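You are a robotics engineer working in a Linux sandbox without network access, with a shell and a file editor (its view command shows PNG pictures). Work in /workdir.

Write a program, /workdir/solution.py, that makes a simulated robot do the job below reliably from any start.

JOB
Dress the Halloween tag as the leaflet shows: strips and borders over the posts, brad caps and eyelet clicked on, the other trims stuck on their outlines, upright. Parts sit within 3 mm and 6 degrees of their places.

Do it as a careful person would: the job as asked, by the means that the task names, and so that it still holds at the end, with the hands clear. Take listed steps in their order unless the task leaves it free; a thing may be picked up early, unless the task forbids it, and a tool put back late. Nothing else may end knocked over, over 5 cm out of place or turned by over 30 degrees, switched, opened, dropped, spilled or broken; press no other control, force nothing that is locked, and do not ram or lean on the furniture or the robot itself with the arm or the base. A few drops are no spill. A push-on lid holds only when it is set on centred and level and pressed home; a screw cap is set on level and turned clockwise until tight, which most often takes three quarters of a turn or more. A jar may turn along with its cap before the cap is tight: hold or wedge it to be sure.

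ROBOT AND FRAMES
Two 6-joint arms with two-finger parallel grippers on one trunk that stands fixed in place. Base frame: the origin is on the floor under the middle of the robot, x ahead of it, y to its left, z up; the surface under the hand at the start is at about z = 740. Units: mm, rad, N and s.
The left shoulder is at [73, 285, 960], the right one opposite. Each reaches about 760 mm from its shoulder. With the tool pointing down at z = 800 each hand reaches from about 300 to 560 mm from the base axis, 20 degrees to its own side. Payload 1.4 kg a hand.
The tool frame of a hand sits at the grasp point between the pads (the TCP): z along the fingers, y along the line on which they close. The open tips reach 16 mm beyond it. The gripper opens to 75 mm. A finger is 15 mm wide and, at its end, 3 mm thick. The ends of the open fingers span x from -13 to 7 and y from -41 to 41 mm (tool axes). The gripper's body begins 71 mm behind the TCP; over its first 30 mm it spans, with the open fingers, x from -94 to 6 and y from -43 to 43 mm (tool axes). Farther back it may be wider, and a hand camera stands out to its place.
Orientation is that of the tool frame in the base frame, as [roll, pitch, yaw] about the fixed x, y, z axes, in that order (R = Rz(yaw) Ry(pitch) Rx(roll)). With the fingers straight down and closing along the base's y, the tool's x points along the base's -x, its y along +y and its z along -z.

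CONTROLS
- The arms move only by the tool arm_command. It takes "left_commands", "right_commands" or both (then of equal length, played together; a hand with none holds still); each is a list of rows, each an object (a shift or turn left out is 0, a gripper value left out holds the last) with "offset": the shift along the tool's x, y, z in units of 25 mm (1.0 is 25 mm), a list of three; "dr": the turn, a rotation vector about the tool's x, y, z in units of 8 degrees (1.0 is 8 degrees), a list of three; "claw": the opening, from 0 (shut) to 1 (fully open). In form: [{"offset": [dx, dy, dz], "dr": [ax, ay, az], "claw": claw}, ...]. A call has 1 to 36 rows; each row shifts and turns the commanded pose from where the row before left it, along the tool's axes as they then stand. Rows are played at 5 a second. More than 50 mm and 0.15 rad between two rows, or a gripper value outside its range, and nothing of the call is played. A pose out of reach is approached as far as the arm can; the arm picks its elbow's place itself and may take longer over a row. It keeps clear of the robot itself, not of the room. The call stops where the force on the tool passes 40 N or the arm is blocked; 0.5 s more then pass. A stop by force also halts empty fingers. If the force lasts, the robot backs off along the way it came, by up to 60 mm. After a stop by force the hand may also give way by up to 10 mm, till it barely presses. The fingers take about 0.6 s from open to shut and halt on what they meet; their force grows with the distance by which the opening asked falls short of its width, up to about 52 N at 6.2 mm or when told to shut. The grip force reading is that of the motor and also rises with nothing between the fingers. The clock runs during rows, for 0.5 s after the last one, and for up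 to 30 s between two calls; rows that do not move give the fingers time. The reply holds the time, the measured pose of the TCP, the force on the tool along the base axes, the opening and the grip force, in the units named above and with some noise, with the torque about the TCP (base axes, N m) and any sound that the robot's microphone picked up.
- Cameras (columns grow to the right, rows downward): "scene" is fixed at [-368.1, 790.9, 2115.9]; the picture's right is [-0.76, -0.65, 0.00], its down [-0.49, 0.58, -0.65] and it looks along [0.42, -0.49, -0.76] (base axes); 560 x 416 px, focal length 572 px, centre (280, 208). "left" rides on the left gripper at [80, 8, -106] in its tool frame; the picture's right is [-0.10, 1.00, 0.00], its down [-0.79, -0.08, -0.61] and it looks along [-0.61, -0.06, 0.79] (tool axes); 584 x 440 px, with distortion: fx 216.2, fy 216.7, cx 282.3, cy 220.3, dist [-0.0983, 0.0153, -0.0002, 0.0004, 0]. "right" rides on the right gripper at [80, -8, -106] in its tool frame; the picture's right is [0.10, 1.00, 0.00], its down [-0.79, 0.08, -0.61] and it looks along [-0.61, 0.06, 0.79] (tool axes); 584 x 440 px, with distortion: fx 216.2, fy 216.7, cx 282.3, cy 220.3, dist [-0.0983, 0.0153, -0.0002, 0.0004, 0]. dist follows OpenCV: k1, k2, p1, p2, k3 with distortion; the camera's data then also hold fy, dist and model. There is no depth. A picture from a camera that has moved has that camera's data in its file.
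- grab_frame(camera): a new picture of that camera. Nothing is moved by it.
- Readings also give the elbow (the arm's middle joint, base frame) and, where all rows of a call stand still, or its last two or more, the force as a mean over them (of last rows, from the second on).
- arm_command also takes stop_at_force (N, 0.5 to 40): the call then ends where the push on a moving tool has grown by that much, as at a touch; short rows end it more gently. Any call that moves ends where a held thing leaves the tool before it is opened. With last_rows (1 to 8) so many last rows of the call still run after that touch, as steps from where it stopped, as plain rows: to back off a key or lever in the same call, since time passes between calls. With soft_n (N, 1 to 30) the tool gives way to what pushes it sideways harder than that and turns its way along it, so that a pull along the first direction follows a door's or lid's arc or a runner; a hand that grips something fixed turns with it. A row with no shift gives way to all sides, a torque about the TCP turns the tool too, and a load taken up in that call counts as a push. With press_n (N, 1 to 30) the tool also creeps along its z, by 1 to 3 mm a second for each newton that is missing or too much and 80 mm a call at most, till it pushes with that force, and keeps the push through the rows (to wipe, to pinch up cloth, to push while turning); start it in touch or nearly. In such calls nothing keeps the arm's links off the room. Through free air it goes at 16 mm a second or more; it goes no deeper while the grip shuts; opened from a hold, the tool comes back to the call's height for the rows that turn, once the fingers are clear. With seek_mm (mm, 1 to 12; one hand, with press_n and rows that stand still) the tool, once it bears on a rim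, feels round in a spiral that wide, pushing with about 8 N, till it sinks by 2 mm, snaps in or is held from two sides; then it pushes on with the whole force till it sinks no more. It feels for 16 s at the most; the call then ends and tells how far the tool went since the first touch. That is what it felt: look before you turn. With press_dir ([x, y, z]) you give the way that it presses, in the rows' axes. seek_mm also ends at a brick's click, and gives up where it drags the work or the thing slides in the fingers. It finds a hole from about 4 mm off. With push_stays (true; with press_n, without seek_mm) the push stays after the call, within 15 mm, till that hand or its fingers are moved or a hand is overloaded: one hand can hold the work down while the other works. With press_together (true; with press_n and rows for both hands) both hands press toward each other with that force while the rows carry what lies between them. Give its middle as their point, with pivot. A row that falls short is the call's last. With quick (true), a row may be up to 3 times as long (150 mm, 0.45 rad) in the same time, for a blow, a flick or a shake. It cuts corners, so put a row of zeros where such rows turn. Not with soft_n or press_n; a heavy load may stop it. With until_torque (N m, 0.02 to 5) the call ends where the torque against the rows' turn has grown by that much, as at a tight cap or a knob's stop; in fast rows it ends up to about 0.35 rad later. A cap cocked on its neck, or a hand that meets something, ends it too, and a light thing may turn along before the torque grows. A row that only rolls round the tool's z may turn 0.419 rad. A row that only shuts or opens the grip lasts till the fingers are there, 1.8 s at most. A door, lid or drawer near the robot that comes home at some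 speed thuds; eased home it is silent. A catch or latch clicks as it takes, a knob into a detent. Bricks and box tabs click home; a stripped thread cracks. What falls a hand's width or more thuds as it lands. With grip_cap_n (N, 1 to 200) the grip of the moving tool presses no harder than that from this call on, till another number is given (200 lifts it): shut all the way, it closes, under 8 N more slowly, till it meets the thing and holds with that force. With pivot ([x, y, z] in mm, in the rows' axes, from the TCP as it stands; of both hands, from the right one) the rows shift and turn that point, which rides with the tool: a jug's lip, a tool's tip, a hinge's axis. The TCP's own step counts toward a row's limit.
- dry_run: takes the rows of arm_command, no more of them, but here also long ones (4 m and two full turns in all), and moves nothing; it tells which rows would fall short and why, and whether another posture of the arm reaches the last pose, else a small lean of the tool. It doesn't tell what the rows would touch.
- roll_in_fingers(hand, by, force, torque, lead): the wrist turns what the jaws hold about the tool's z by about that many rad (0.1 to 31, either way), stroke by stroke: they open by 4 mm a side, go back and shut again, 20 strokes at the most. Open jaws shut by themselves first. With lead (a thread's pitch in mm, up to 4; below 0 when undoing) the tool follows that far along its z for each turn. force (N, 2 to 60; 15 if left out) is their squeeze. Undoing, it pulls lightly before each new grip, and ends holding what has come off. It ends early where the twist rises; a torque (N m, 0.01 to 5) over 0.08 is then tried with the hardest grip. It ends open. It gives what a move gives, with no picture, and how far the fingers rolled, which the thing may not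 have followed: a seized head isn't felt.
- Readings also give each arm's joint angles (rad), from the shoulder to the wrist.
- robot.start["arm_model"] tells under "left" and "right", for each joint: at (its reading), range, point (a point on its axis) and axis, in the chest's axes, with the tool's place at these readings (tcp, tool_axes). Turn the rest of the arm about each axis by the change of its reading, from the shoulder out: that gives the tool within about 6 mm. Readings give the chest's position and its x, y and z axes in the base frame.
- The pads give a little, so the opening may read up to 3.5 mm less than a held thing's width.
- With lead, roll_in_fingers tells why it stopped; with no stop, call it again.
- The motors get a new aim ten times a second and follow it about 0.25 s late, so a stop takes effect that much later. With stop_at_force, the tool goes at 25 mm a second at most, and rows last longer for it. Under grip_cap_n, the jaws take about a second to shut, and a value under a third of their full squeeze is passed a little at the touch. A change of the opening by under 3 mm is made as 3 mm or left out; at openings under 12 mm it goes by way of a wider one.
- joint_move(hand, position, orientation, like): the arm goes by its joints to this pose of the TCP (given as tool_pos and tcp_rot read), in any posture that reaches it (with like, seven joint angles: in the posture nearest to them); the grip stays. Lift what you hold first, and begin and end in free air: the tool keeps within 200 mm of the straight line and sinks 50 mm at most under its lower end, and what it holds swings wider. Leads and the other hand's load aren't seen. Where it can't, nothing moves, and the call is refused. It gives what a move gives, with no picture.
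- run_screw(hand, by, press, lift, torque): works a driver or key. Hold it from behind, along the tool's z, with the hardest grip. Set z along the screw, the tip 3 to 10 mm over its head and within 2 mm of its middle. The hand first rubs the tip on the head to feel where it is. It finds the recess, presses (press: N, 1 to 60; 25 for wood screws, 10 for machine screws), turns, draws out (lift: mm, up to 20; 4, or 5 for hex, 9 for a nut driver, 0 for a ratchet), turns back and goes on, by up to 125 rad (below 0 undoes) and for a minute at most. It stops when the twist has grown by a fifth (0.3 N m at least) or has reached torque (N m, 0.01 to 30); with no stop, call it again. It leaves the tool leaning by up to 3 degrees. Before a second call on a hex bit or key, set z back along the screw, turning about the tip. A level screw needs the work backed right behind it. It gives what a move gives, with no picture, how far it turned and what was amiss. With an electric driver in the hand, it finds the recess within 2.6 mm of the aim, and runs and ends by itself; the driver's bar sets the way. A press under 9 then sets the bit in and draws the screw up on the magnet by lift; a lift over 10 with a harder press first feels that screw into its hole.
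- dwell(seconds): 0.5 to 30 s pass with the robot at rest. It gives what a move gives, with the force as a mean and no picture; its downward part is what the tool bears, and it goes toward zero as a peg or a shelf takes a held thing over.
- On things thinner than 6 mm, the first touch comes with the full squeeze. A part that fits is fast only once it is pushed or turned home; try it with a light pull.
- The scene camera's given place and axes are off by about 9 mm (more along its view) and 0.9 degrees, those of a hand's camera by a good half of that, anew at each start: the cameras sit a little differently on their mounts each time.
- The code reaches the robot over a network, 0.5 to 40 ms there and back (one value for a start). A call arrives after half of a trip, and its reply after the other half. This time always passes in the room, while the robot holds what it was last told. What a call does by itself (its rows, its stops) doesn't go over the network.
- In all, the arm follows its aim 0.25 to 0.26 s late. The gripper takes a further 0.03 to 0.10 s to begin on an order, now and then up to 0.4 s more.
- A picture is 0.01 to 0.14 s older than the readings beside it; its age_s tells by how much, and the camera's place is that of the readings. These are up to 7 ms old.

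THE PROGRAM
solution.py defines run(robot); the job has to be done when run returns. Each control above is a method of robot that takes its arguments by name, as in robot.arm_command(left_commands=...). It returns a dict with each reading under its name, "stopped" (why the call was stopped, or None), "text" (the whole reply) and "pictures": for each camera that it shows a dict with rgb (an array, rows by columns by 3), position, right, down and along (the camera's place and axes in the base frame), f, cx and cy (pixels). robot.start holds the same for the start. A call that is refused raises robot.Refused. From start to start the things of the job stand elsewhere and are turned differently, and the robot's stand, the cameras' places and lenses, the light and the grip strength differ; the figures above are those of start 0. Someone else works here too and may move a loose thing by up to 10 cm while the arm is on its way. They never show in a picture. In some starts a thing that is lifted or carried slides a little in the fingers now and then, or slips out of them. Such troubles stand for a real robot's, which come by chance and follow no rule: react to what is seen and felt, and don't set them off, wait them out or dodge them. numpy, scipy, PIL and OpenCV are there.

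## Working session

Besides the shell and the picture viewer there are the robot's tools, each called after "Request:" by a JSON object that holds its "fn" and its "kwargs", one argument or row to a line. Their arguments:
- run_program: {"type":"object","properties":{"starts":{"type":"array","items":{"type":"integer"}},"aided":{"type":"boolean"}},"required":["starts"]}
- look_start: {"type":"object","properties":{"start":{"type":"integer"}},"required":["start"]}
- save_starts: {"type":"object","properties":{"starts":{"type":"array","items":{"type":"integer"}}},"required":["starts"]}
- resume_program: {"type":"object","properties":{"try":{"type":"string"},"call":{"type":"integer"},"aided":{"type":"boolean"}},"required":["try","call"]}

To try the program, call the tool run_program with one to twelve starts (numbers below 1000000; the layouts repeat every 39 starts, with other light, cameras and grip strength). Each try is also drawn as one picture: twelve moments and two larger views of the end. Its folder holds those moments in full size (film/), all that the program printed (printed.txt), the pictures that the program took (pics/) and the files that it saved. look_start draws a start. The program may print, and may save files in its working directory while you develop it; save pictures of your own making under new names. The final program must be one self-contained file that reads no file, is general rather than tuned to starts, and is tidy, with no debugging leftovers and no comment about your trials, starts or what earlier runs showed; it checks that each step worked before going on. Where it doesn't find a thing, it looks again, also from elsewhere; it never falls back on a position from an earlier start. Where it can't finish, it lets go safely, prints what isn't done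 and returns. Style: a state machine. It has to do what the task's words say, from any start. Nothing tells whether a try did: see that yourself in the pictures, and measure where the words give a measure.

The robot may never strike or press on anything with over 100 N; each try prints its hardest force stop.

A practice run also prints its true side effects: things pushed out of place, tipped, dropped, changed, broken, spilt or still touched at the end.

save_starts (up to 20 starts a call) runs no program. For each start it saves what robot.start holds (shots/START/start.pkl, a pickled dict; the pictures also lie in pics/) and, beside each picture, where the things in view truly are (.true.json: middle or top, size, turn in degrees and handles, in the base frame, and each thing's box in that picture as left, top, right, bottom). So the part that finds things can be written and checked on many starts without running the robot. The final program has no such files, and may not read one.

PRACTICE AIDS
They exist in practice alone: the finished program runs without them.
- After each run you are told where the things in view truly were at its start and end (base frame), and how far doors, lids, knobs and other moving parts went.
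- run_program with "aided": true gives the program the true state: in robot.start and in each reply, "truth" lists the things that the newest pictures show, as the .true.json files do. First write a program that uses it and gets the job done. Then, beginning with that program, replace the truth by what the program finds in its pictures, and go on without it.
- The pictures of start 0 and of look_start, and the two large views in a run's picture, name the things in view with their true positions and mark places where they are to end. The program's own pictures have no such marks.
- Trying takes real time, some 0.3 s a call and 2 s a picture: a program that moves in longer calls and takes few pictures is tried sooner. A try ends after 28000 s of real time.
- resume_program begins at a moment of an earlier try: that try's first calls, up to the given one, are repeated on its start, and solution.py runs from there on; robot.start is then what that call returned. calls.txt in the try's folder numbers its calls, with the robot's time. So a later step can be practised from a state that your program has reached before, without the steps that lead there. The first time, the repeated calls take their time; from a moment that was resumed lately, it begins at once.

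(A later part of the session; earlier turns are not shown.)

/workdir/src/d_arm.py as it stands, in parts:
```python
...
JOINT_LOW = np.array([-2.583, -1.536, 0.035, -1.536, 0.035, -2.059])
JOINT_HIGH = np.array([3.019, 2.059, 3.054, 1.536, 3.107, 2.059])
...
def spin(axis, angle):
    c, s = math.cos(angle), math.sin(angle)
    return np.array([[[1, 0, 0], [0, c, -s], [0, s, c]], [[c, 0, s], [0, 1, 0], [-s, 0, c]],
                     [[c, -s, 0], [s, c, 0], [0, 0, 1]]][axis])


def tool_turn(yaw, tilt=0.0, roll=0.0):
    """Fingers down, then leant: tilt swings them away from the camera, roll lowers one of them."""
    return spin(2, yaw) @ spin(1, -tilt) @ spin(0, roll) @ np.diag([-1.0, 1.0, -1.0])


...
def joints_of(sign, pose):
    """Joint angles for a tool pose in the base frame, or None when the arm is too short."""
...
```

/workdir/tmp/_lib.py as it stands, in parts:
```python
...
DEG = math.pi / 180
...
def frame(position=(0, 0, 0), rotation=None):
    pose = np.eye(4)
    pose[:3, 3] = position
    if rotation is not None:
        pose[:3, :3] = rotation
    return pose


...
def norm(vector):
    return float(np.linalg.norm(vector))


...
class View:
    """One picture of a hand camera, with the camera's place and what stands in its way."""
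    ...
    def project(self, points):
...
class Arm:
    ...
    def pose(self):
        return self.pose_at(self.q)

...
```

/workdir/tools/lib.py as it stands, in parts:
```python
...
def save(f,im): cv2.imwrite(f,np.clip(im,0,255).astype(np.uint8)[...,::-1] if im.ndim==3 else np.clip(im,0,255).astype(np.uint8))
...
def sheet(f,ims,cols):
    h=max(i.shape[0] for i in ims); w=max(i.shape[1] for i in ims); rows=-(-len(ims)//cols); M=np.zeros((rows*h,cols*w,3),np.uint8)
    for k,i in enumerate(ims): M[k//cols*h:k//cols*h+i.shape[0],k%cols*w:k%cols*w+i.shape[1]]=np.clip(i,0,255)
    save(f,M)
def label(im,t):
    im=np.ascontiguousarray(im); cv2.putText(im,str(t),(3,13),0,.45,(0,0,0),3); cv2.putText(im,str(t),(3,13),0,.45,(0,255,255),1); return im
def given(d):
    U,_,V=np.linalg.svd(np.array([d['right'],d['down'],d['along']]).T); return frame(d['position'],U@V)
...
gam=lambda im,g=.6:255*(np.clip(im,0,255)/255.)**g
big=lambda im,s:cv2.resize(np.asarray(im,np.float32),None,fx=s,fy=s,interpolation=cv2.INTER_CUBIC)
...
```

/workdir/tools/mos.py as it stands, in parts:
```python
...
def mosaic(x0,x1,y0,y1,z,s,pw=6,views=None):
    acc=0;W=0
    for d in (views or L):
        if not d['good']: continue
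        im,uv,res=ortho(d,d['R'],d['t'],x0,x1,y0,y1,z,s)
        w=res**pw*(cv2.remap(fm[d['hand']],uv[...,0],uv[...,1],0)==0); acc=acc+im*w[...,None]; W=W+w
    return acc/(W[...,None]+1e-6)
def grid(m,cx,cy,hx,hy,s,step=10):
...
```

View /workdir/tmp/a.png

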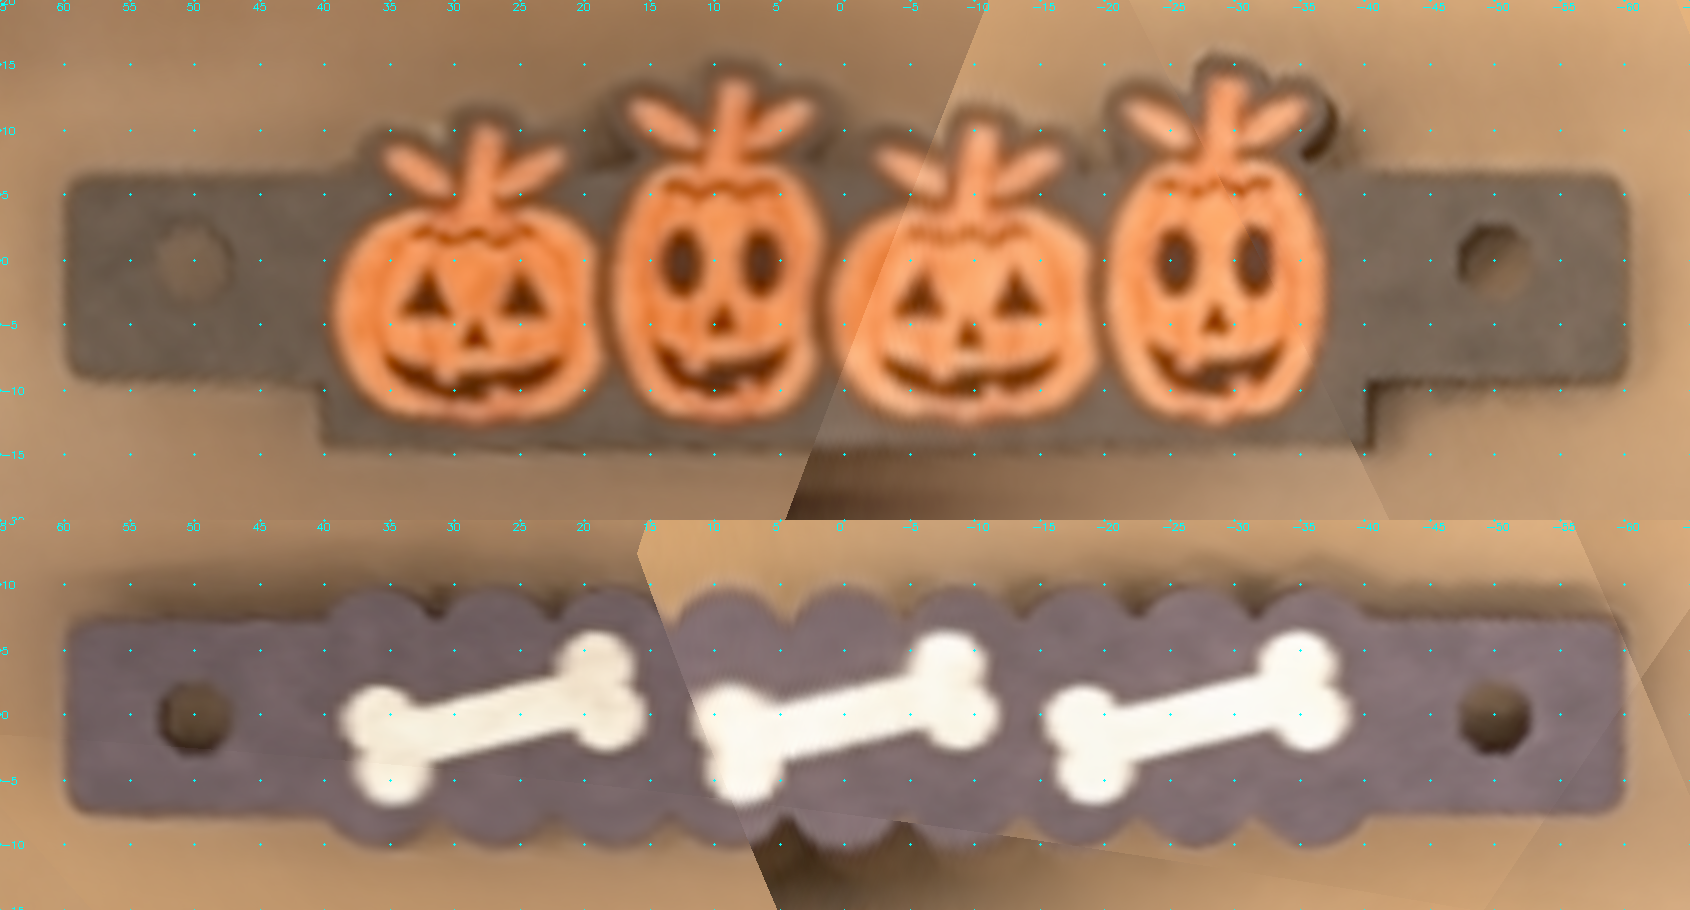

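View /workdir/tmp/b.png

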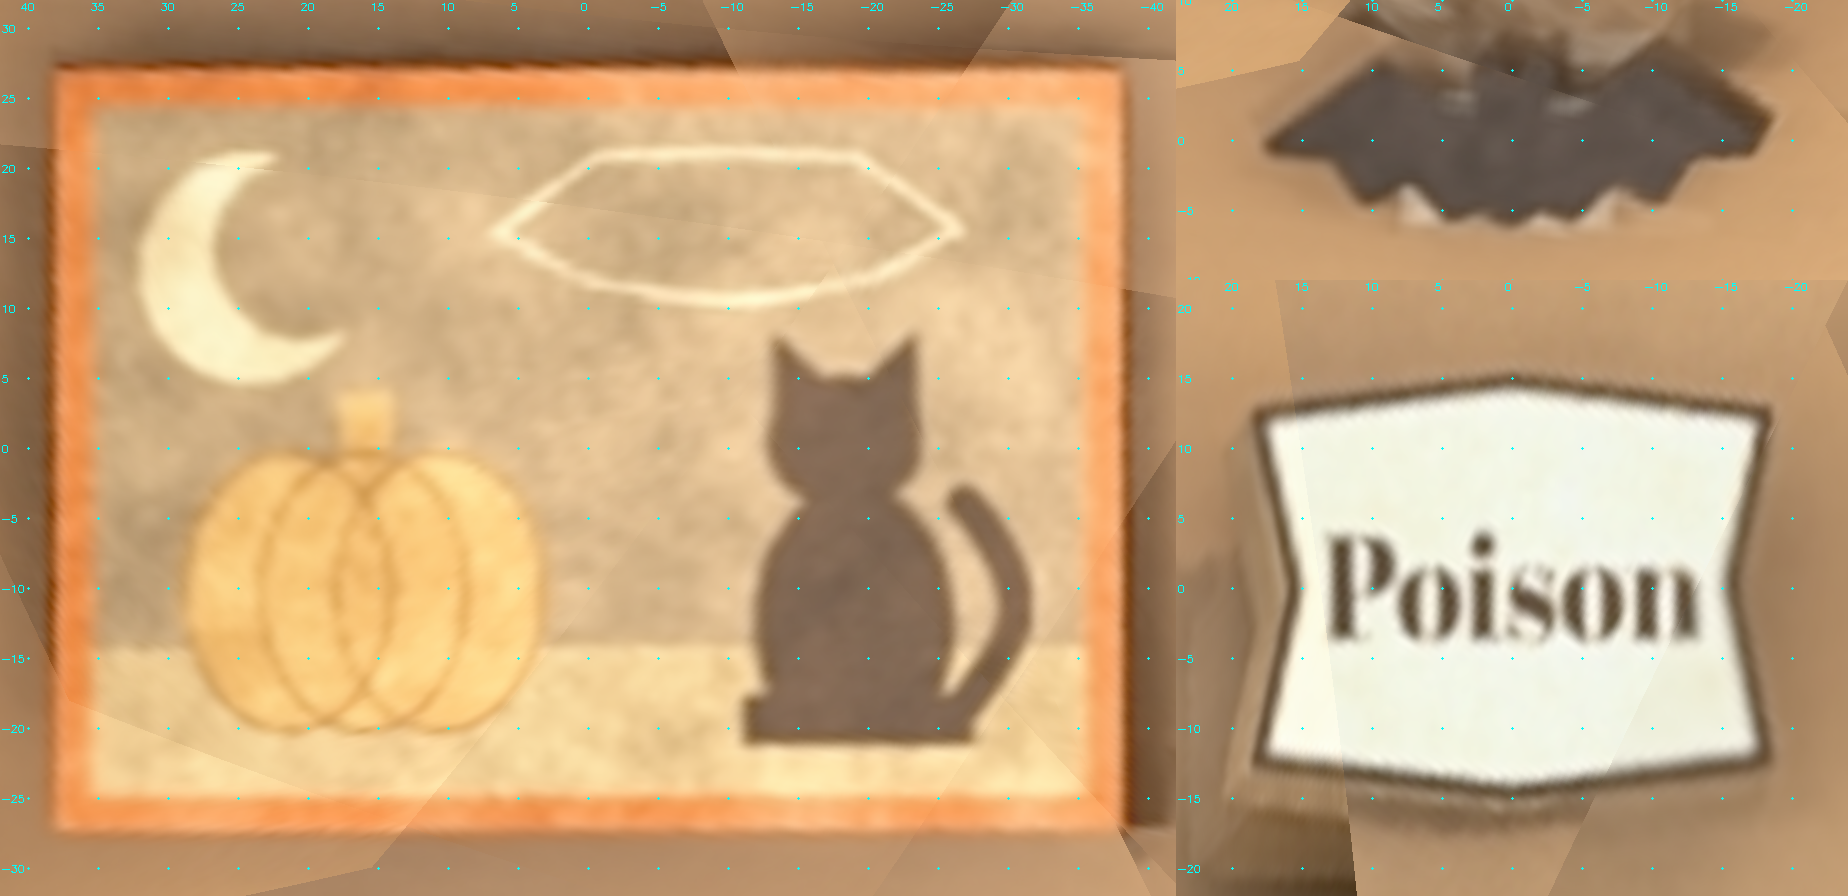

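```bash
cd /workdir; cat > tools/t2.py <<'E'
import sys; sys.path.insert(0,'tools')
from mos import *
G=lambda m:255*(np.clip(m,0,255)/255)**.7
def p(cx,cy,hx,hy,z,s,**k): return grid(G(mosaic(cx-hx,cx+hx,cy-hy,cy+hy,z,s,**k)),cx,cy,hx,hy,s,5 if s>12 else 10)
save('tmp/a.png',np.hstack([p(485,-285,20,24,763,14,pw=12),p(383,-196,20,20,761,14,pw=20),p(370,-35.5,20,24,753,14,pw=12)]))
E
python3 tools/t2.py
cat > tools/t3.py <<'E'
exec(open('/workdir/tools/lib.py').read())
L=pickle.load(open('runs/006_start0/log.pkl','rb'))+pickle.load(open('runs/005_start0/log.pkl','rb'))
ims=[]
for P,n in (((256,-314,757),6),((284,-222,754),3),((333,-174,754),3),((352,-312,755),3),((330,-245,752),3)):
    c=[]
    for d in L:
        v=View(d); v.pose=given(d); px=v.project(np.array([P],float))[0]
        if 50<px[0]<530 and 45<px[1]<230: c.append((norm(v.pose[:3,3]-P),px,v))
    c.sort(key=lambda a:a[0])
    for dist,px,v in c[:n]:
        x,y=px.astype(int); ims.append(label(big(gam(v.rgb[y-40:y+40,x-40:x+40],.7),4).clip(0,255).astype(np.uint8),int(dist)))
sheet('tmp/b.png',ims,6)
E
python3 tools/t3.py
```

```text
(no output)
```

View /workdir/tmp/a.png

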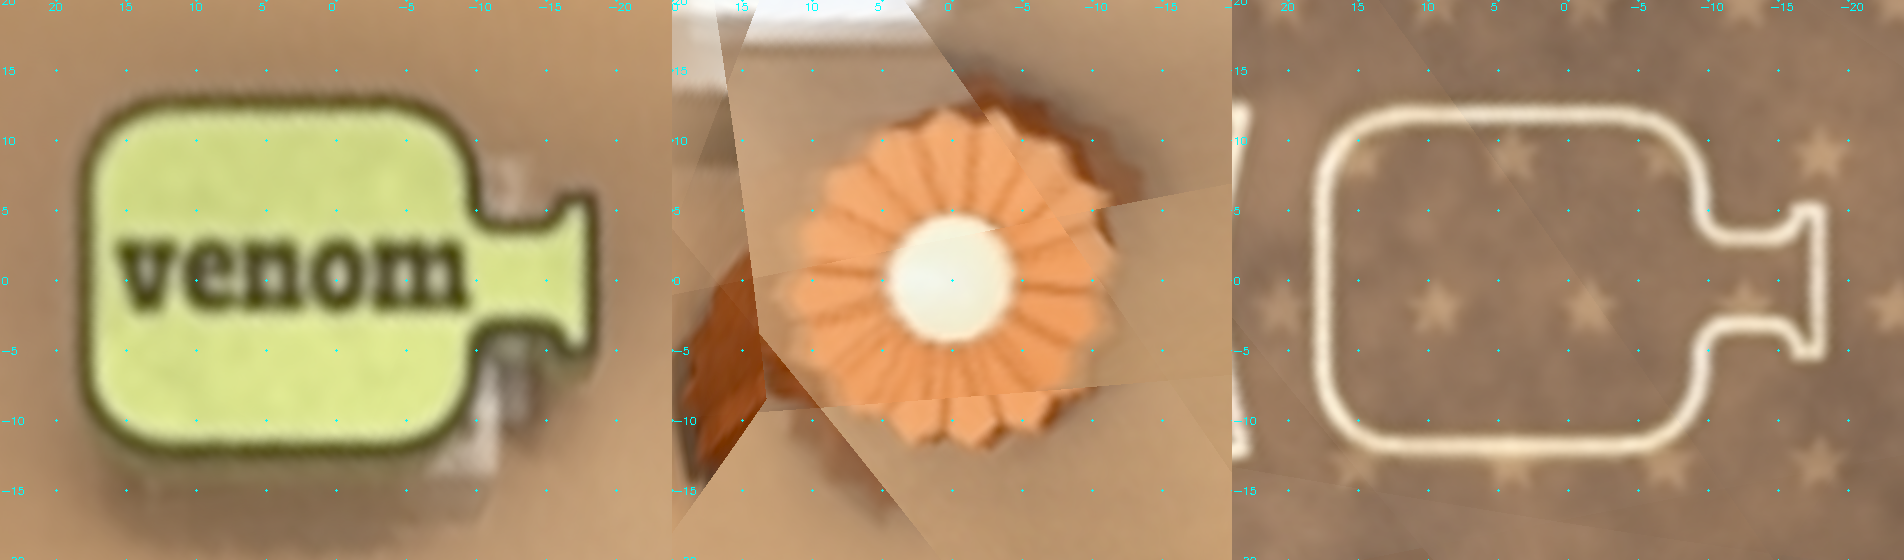

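View /workdir/tmp/b.png

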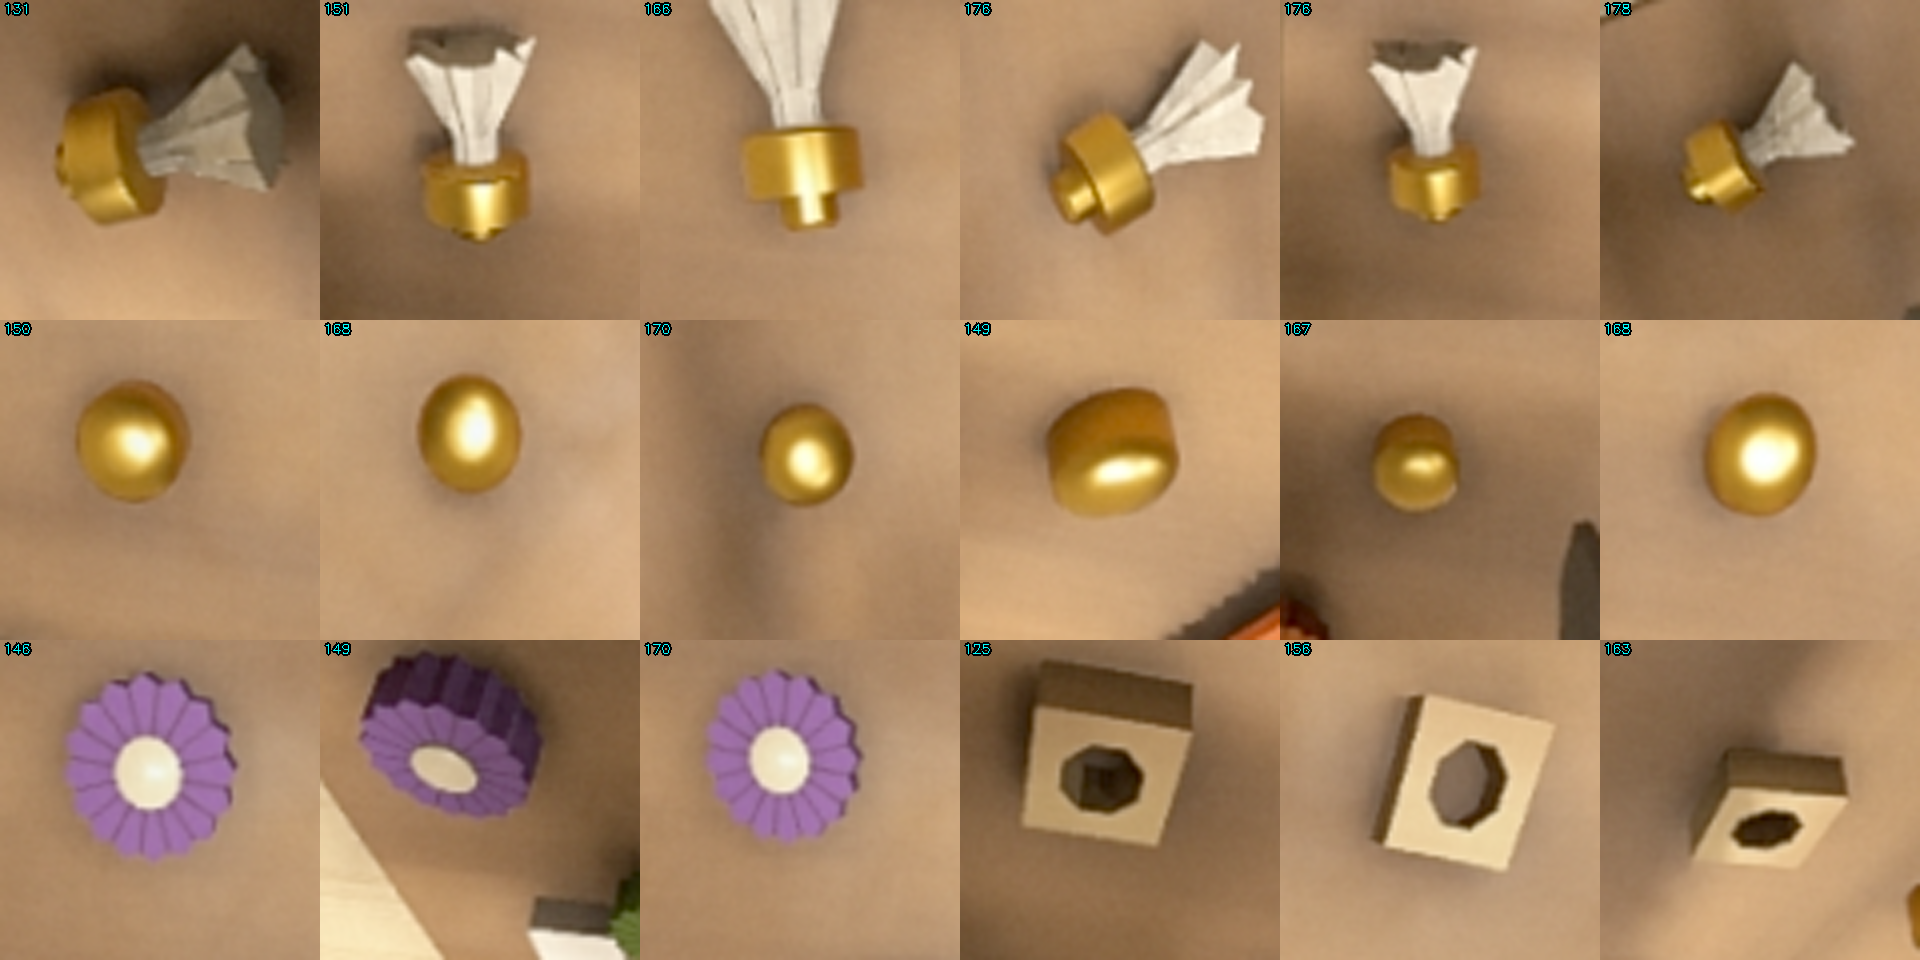

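```bash
cd /workdir; python3 - <<'E'
import re
s=open('src/d_arm.py').read()
s=s.replace("spin(2, yaw) @ spin(1, -tilt) @ spin(0, roll) @","spin(2, yaw) @ spin(0, roll) @ spin(1, -tilt) @")
open('src/d_arm.py','w').write(s)
E
cat > tools/t2.py <<'E'
exec(open('/workdir/tools/lib.py').read())
def ok(sg,p,R):
    q=joints_of(sg,frame(p-R@[0,0,12],R))
    return q is not None and (q>JOINT_LOW+.06).all() and (q<JOINT_HIGH-.06).all() and q[2]>.24+.4
def best(sg,pts,yaws,offs):
    for r in range(0,46,3):
        for o in offs:
          for y in yaws:
            for s in (1,-1):
                for t in sorted(range(-25,46,5),key=abs):
                    R=tool_turn(y*DEG,t*DEG,s*r*DEG)
                    if all(ok(sg,np.array(p,float)+o,R) for p in pts): return f'{r}/y{y}t{t}o{int(o[0]+o[1])}'
    return '-'
Y=lambda *a:[np.array([0,v,0.]) for v in a]; X=lambda *a:[np.array([v,0,0.]) for v in a]
for c in ((390,-15),(390,85),(440,-65),(440,135),(490,-15),(490,35),(490,85),(540,-65),(540,-15),(540,85),(540,135)):
    print(c); c=np.array([*c,758.])
    for n,a,b,yaws,offs in (('stripL',(0,105),(-12,50),(0,180),X(0,-20,-40,-60)),('stripR',(0,-105),(-12,-50),(0,180),X(0,-20,-40,-60)),('bone',(35,230),(76,0),(90,-90),Y(0,18,-18,30,-30)),('pump',(100,230),(-100,0),(90,-90),Y(0,18,-18,30,-30)),('cat',(-40,230),(33,0),(90,-90),Y(0,25,-25)),('bat',(-124,230),(48.7,-10),(90,-90,0),Y(0)),('poison',(95,-190),(-20,20.5),(90,-90,0),Y(0)),('venom',(95,-270),(-20,-20.5),(90,-90,0),Y(0))):
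        a=c+[*a,0]; b=c+[*b,0]; sg=-1 if a[1]>c[1] else 1
        print(f'   {n:7}','both',best(sg,[a,b],yaws,offs),' pick',best(sg,[a],yaws,offs),' place',best(sg,[b],yaws,offs),' other',best(-sg,[b],yaws,offs))
E
python3 tools/t2.py
```

```text
(390, -15)
   stripL  both 0/y0t0o0  pick 0/y0t0o0  place 0/y0t0o0  other 0/y0t0o0
   stripR  both 0/y0t0o0  pick 0/y0t0o0  place 0/y0t0o0  other 0/y0t0o0
   bone    both 0/y-90t10o0  pick 0/y90t0o0  place 0/y-90t10o0  other 0/y90t0o0
   pump    both 0/y-90t0o0  pick 0/y90t0o0  place 0/y-90t0o0  other 0/y90t0o0
   cat     both 0/y-90t0o0  pick 0/y90t0o0  place 0/y-90t0o0  other 0/y90t0o0
   bat     both 0/y-90t5o0  pick 0/y90t0o0  place 0/y-90t5o0  other 0/y90t0o0
   poison  both 0/y90t0o0  pick 0/y90t0o0  place 0/y90t0o0  other 0/y-90t0o0
   venom   both 0/y90t0o0  pick 0/y90t0o0  place 0/y90t0o0  other 0/y-90t0o0
(390, 85)
   stripL  both 0/y0t0o0  pick 0/y0t0o0  place 0/y0t0o0  other 0/y0t20o0
   stripR  both 0/y0t0o0  pick 0/y0t0o0  place 0/y0t0o0  other 0/y0t0o0
   bone    both 0/y90t0o0  pick 0/y90t0o0  place 0/y90t0o0  other 0/y90t25o0
   pump    both 0/y-90t0o0  pick 0/y90t0o0  place 0/y-90t0o0  other 0/y90t0o0
   cat     both 0/y90t-5o0  pick 0/y90t0o0  place 0/y90t-5o0  other 0/y90t15o0
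   bat     both 0/y90t-5o0  pick 0/y90t0o0  place 0/y90t-5o0  other 0/y90t15o0
   poison  both 0/y90t10o0  pick 0/y90t0o0  place 0/y90t10o0  other 0/y90t-5o0
   venom   both 0/y90t0o0  pick 0/y90t0o0  place 0/y90t0o0  other 0/y90t-25o0
(440, -65)
   stripL  both 0/y0t0o0  pick 0/y0t0o0  place 0/y0t0o0  other 0/y0t0o0
   stripR  both 0/y0t0o0  pick 0/y0t0o0  place 0/y0t0o0  other 0/y0t25o0
   bone    both 0/y-90t35o0  pick 0/y90t0o0  place 0/y-90t35o0  other 0/y90t10o0
   pump    both 0/y-90t0o0  pick 0/y90t0o0  place 0/y-90t0o0  other 0/y90t0o0
   cat     both 0/y-90t20o0  pick 0/y90t0o0  place 0/y-90t20o0  other 0/y90t0o0
   bat     both 0/y-90t30o0  pick 0/y90t0o0  place 0/y-90t30o0  other 0/y90t0o0
   poison  both 0/y90t0o0  pick 0/y90t0o0  place 0/y90t0o0  other 0/y-90t5o0
   venom   both 0/y90t0o0  pick 0/y90t0o0  place 0/y90t0o0  other 0/y-90t15o0
(440, 135)
   stripL  both 0/y0t0o0  pick 0/y0t0o0  place 0/y0t0o0  other 0/y0t45o0
   stripR  both 0/y0t15o0  pick 0/y0t5o0  place 0/y0t15o0  other 0/y0t0o0
   bone    both 0/y90t0o0  pick 0/y90t0o0  place 0/y90t0o0  other 0/y90t45o-18
   pump    both 0/y90t0o0  pick 0/y90t0o0  place 0/y90t0o0  other 0/y90t10o0
   cat     both 0/y90t0o0  pick 0/y90t0o0  place 0/y90t0o0  other 0/y90t35o0
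   bat     both 0/y90t0o0  pick 0/y90t0o0  place 0/y90t0o0  other 0/y90t40o0
   poison  both 0/y90t30o0  pick 0/y90t20o0  place 0/y90t30o0  other 0/y90t0o0
   venom   both 0/y90t20o0  pick 0/y90t0o0  place 0/y90t20o0  other 0/y90t0o0
(490, -15)
   stripL  both 0/y0t5o0  pick 0/y0t0o0  place 0/y0t5o0  other 0/y0t15o0
   stripR  both 0/y0t0o0  pick 0/y0t0o0  place 0/y0t0o0  other 0/y0t20o0
   bone    both 0/y-90t45o0  pick 0/y90t0o0  place 0/y-90t45o0  other 0/y90t40o0
   pump    both 3/y-90t15o0  pick 3/y90t0o0  place 0/y-90t0o0  other 0/y90t0o0
   cat     both 0/y-90t30o0  pick 0/y90t0o0  place 0/y-90t30o0  other 0/y90t20o0
   bat     both 0/y-90t35o0  pick 0/y90t0o0  place 0/y-90t35o0  other 0/y90t25o0
   poison  both 0/y90t30o0  pick 0/y90t30o0  place 0/y90t10o0  other 0/y-90t5o0
   venom   both 0/y0t15o0  pick 0/y0t15o0  place 0/y90t0o0  other 0/y-90t15o0
(490, 35)
   stripL  both 0/y0t0o0  pick 0/y0t0o0  place 0/y0t0o0  other 0/y0t25o0
   stripR  both 0/y0t10o0  pick 0/y0t5o0  place 0/y0t10o0  other 0/y0t10o0
   bone    both 0/y90t-20o0  pick 0/y90t0o0  place 0/y90t-20o0  other 0/y90t45o-18
   pump    both 3/y-90t0o0  pick 3/y90t0o0  place 0/y-90t0o0  other 0/y90t0o0
   cat     both 0/y90t-5o0  pick 0/y90t0o0  place 0/y90t-5o0  other 0/y90t30o0
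   bat     both 0/y90t-5o0  pick 0/y90t0o0  place 0/y90t-5o0  other 0/y90t35o0
   poison  both 0/y90t35o0  pick 0/y90t35o0  place 0/y90t20o0  other 0/y90t-5o0
   venom   both 0/y0t15o0  pick 0/y0t15o0  place 0/y90t10o0  other 0/y-90t5o0
(490, 85)
   stripL  both 0/y0t0o0  pick 0/y0t0o0  place 0/y0t0o0  other 0/y0t40o0
   stripR  both 0/y0t15o0  pick 0/y0t10o0  place 0/y0t15o0  other 0/y0t5o0
   bone    both 0/y90t-10o0  pick 0/y90t0o0  place 0/y90t-10o0  other 6/y90t45o-18
   pump    both 3/y-90t0o0  pick 3/y90t0o0  place 0/y90t-10o0  other 0/y90t10o0
   cat     both 0/y90t0o0  pick 0/y90t0o0  place 0/y90t0o0  other 0/y90t40o0
   bat     both 0/y90t0o0  pick 0/y90t0o0  place 0/y90t0o0  other 0/y90t45o0
   poison  both 0/y90t40o0  pick 0/y90t40o0  place 0/y90t30o0  other 0/y90t0o0
   venom   both 0/y90t35o0  pick 0/y90t35o0  place 0/y90t20o0  other 0/y90t-5o0
(540, -65)
   stripL  both 0/y0t25o0  pick 0/y0t20o0  place 0/y0t25o0  other 0/y0t20o0
   stripR  both 0/y0t10o0  pick 0/y0t5o0  place 0/y0t10o0  other 0/y0t45o0
   bone    both 18/y-90t45o18  pick 0/y90t0o0  place 18/y-90t45o18  other 9/y90t45o0
   pump    both 15/y-90t20o0  pick 15/y90t0o0  place 0/y-90t15o0  other 0/y90t0o0
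   cat     both 6/y-90t45o25  pick 0/y90t0o0  place 6/y-90t45o25  other 0/y90t35o0
   bat     both 3/y0t45o0  pick 0/y90t0o0  place 3/y0t45o0  other 0/y0t25o0
   poison  both 0/y0t25o0  pick 0/y0t25o0  place 0/y90t15o0  other 0/y-90t30o0
   venom   both 0/y0t25o0  pick 0/y0t25o0  place 0/y90t5o0  other 0/y-90t40o0
(540, -15)
   stripL  both 0/y0t15o0  pick 0/y0t15o0  place 0/y0t15o0  other 0/y0t25o0
   stripR  both 0/y0t15o0  pick 0/y0t10o0  place 0/y0t15o0  other 0/y0t35o0
   bone    both 12/y-90t45o18  pick 0/y90t0o0  place 12/y-90t45o18  other 9/y90t45o-30
   pump    both 15/y-90t10o0  pick 15/y90t0o0  place 0/y-90t0o0  other 0/y90t0o0
   cat     both 0/y-90t45o25  pick 0/y90t0o0  place 0/y-90t45o25  other 0/y90t45o0
   bat     both 0/y0t40o0  pick 0/y90t0o0  place 0/y0t40o0  other 0/y0t30o0
   poison  both 0/y0t25o0  pick 0/y0t25o0  place 0/y90t25o0  other 0/y90t-20o0
   venom   both 0/y0t25o0  pick 0/y0t25o0  place 0/y90t15o0  other 0/y-90t30o0
(540, 85)
   stripL  both 0/y0t5o0  pick 0/y0t5o0  place 0/y0t5o0  other 0/y0t45o-20
   stripR  both 0/y0t25o0  pick 0/y0t20o0  place 0/y0t25o0  other 0/y0t15o0
   bone    both 9/y90t-25o0  pick 0/y90t0o0  place 9/y90t-25o0  other 18/y90t45o-30
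   pump    both 15/y90t-5o0  pick 15/y90t0o0  place 0/y90t0o0  other 0/y90t20o0
   cat     both 0/y90t-15o0  pick 0/y90t0o0  place 0/y90t-15o0  other 9/y90t45o-25
   bat     both 0/y0t25o0  pick 0/y90t0o0  place 0/y0t25o0  other 3/y0t45o0
   poison  both 0/y0t40o0  pick 0/y0t30o0  place 0/y90t45o0  other 0/y90t0o0
   venom   both 0/y0t30o0  pick 0/y0t25o0  place 0/y90t35o0  other 0/y90t0o0
(540, 135)
   stripL  both 0/y0t5o0  pick 0/y0t5o0  place 0/y0t5o0  other 6/y0t45o-60
   stripR  both 0/y0t35o0  pick 0/y0t30o0  place 0/y0t35o0  other 0/y0t10o0
   bone    both 9/y90t-10o0  pick 0/y90t5o0  place 9/y90t-10o0  other 27/y90t45o-30
   pump    both 15/y90t5o0  pick 15/y90t5o0  place 0/y90t0o0  other 0/y90t30o0
   cat     both 0/y90t-5o0  pick 0/y90t0o0  place 0/y90t-5o0  other 15/y90t45o-25
   bat     both 0/y0t20o0  pick 0/y90t0o0  place 0/y-90t45o0  other 18/y0t45o0
   poison  both 9/y0t45o0  pick 0/y0t40o0  place 9/y90t45o0  other 0/y90t0o0
   venom   both 0/y0t45o0  pick 0/y0t30o0  place 0/y90t45o0  other 0/y90t0o0
```

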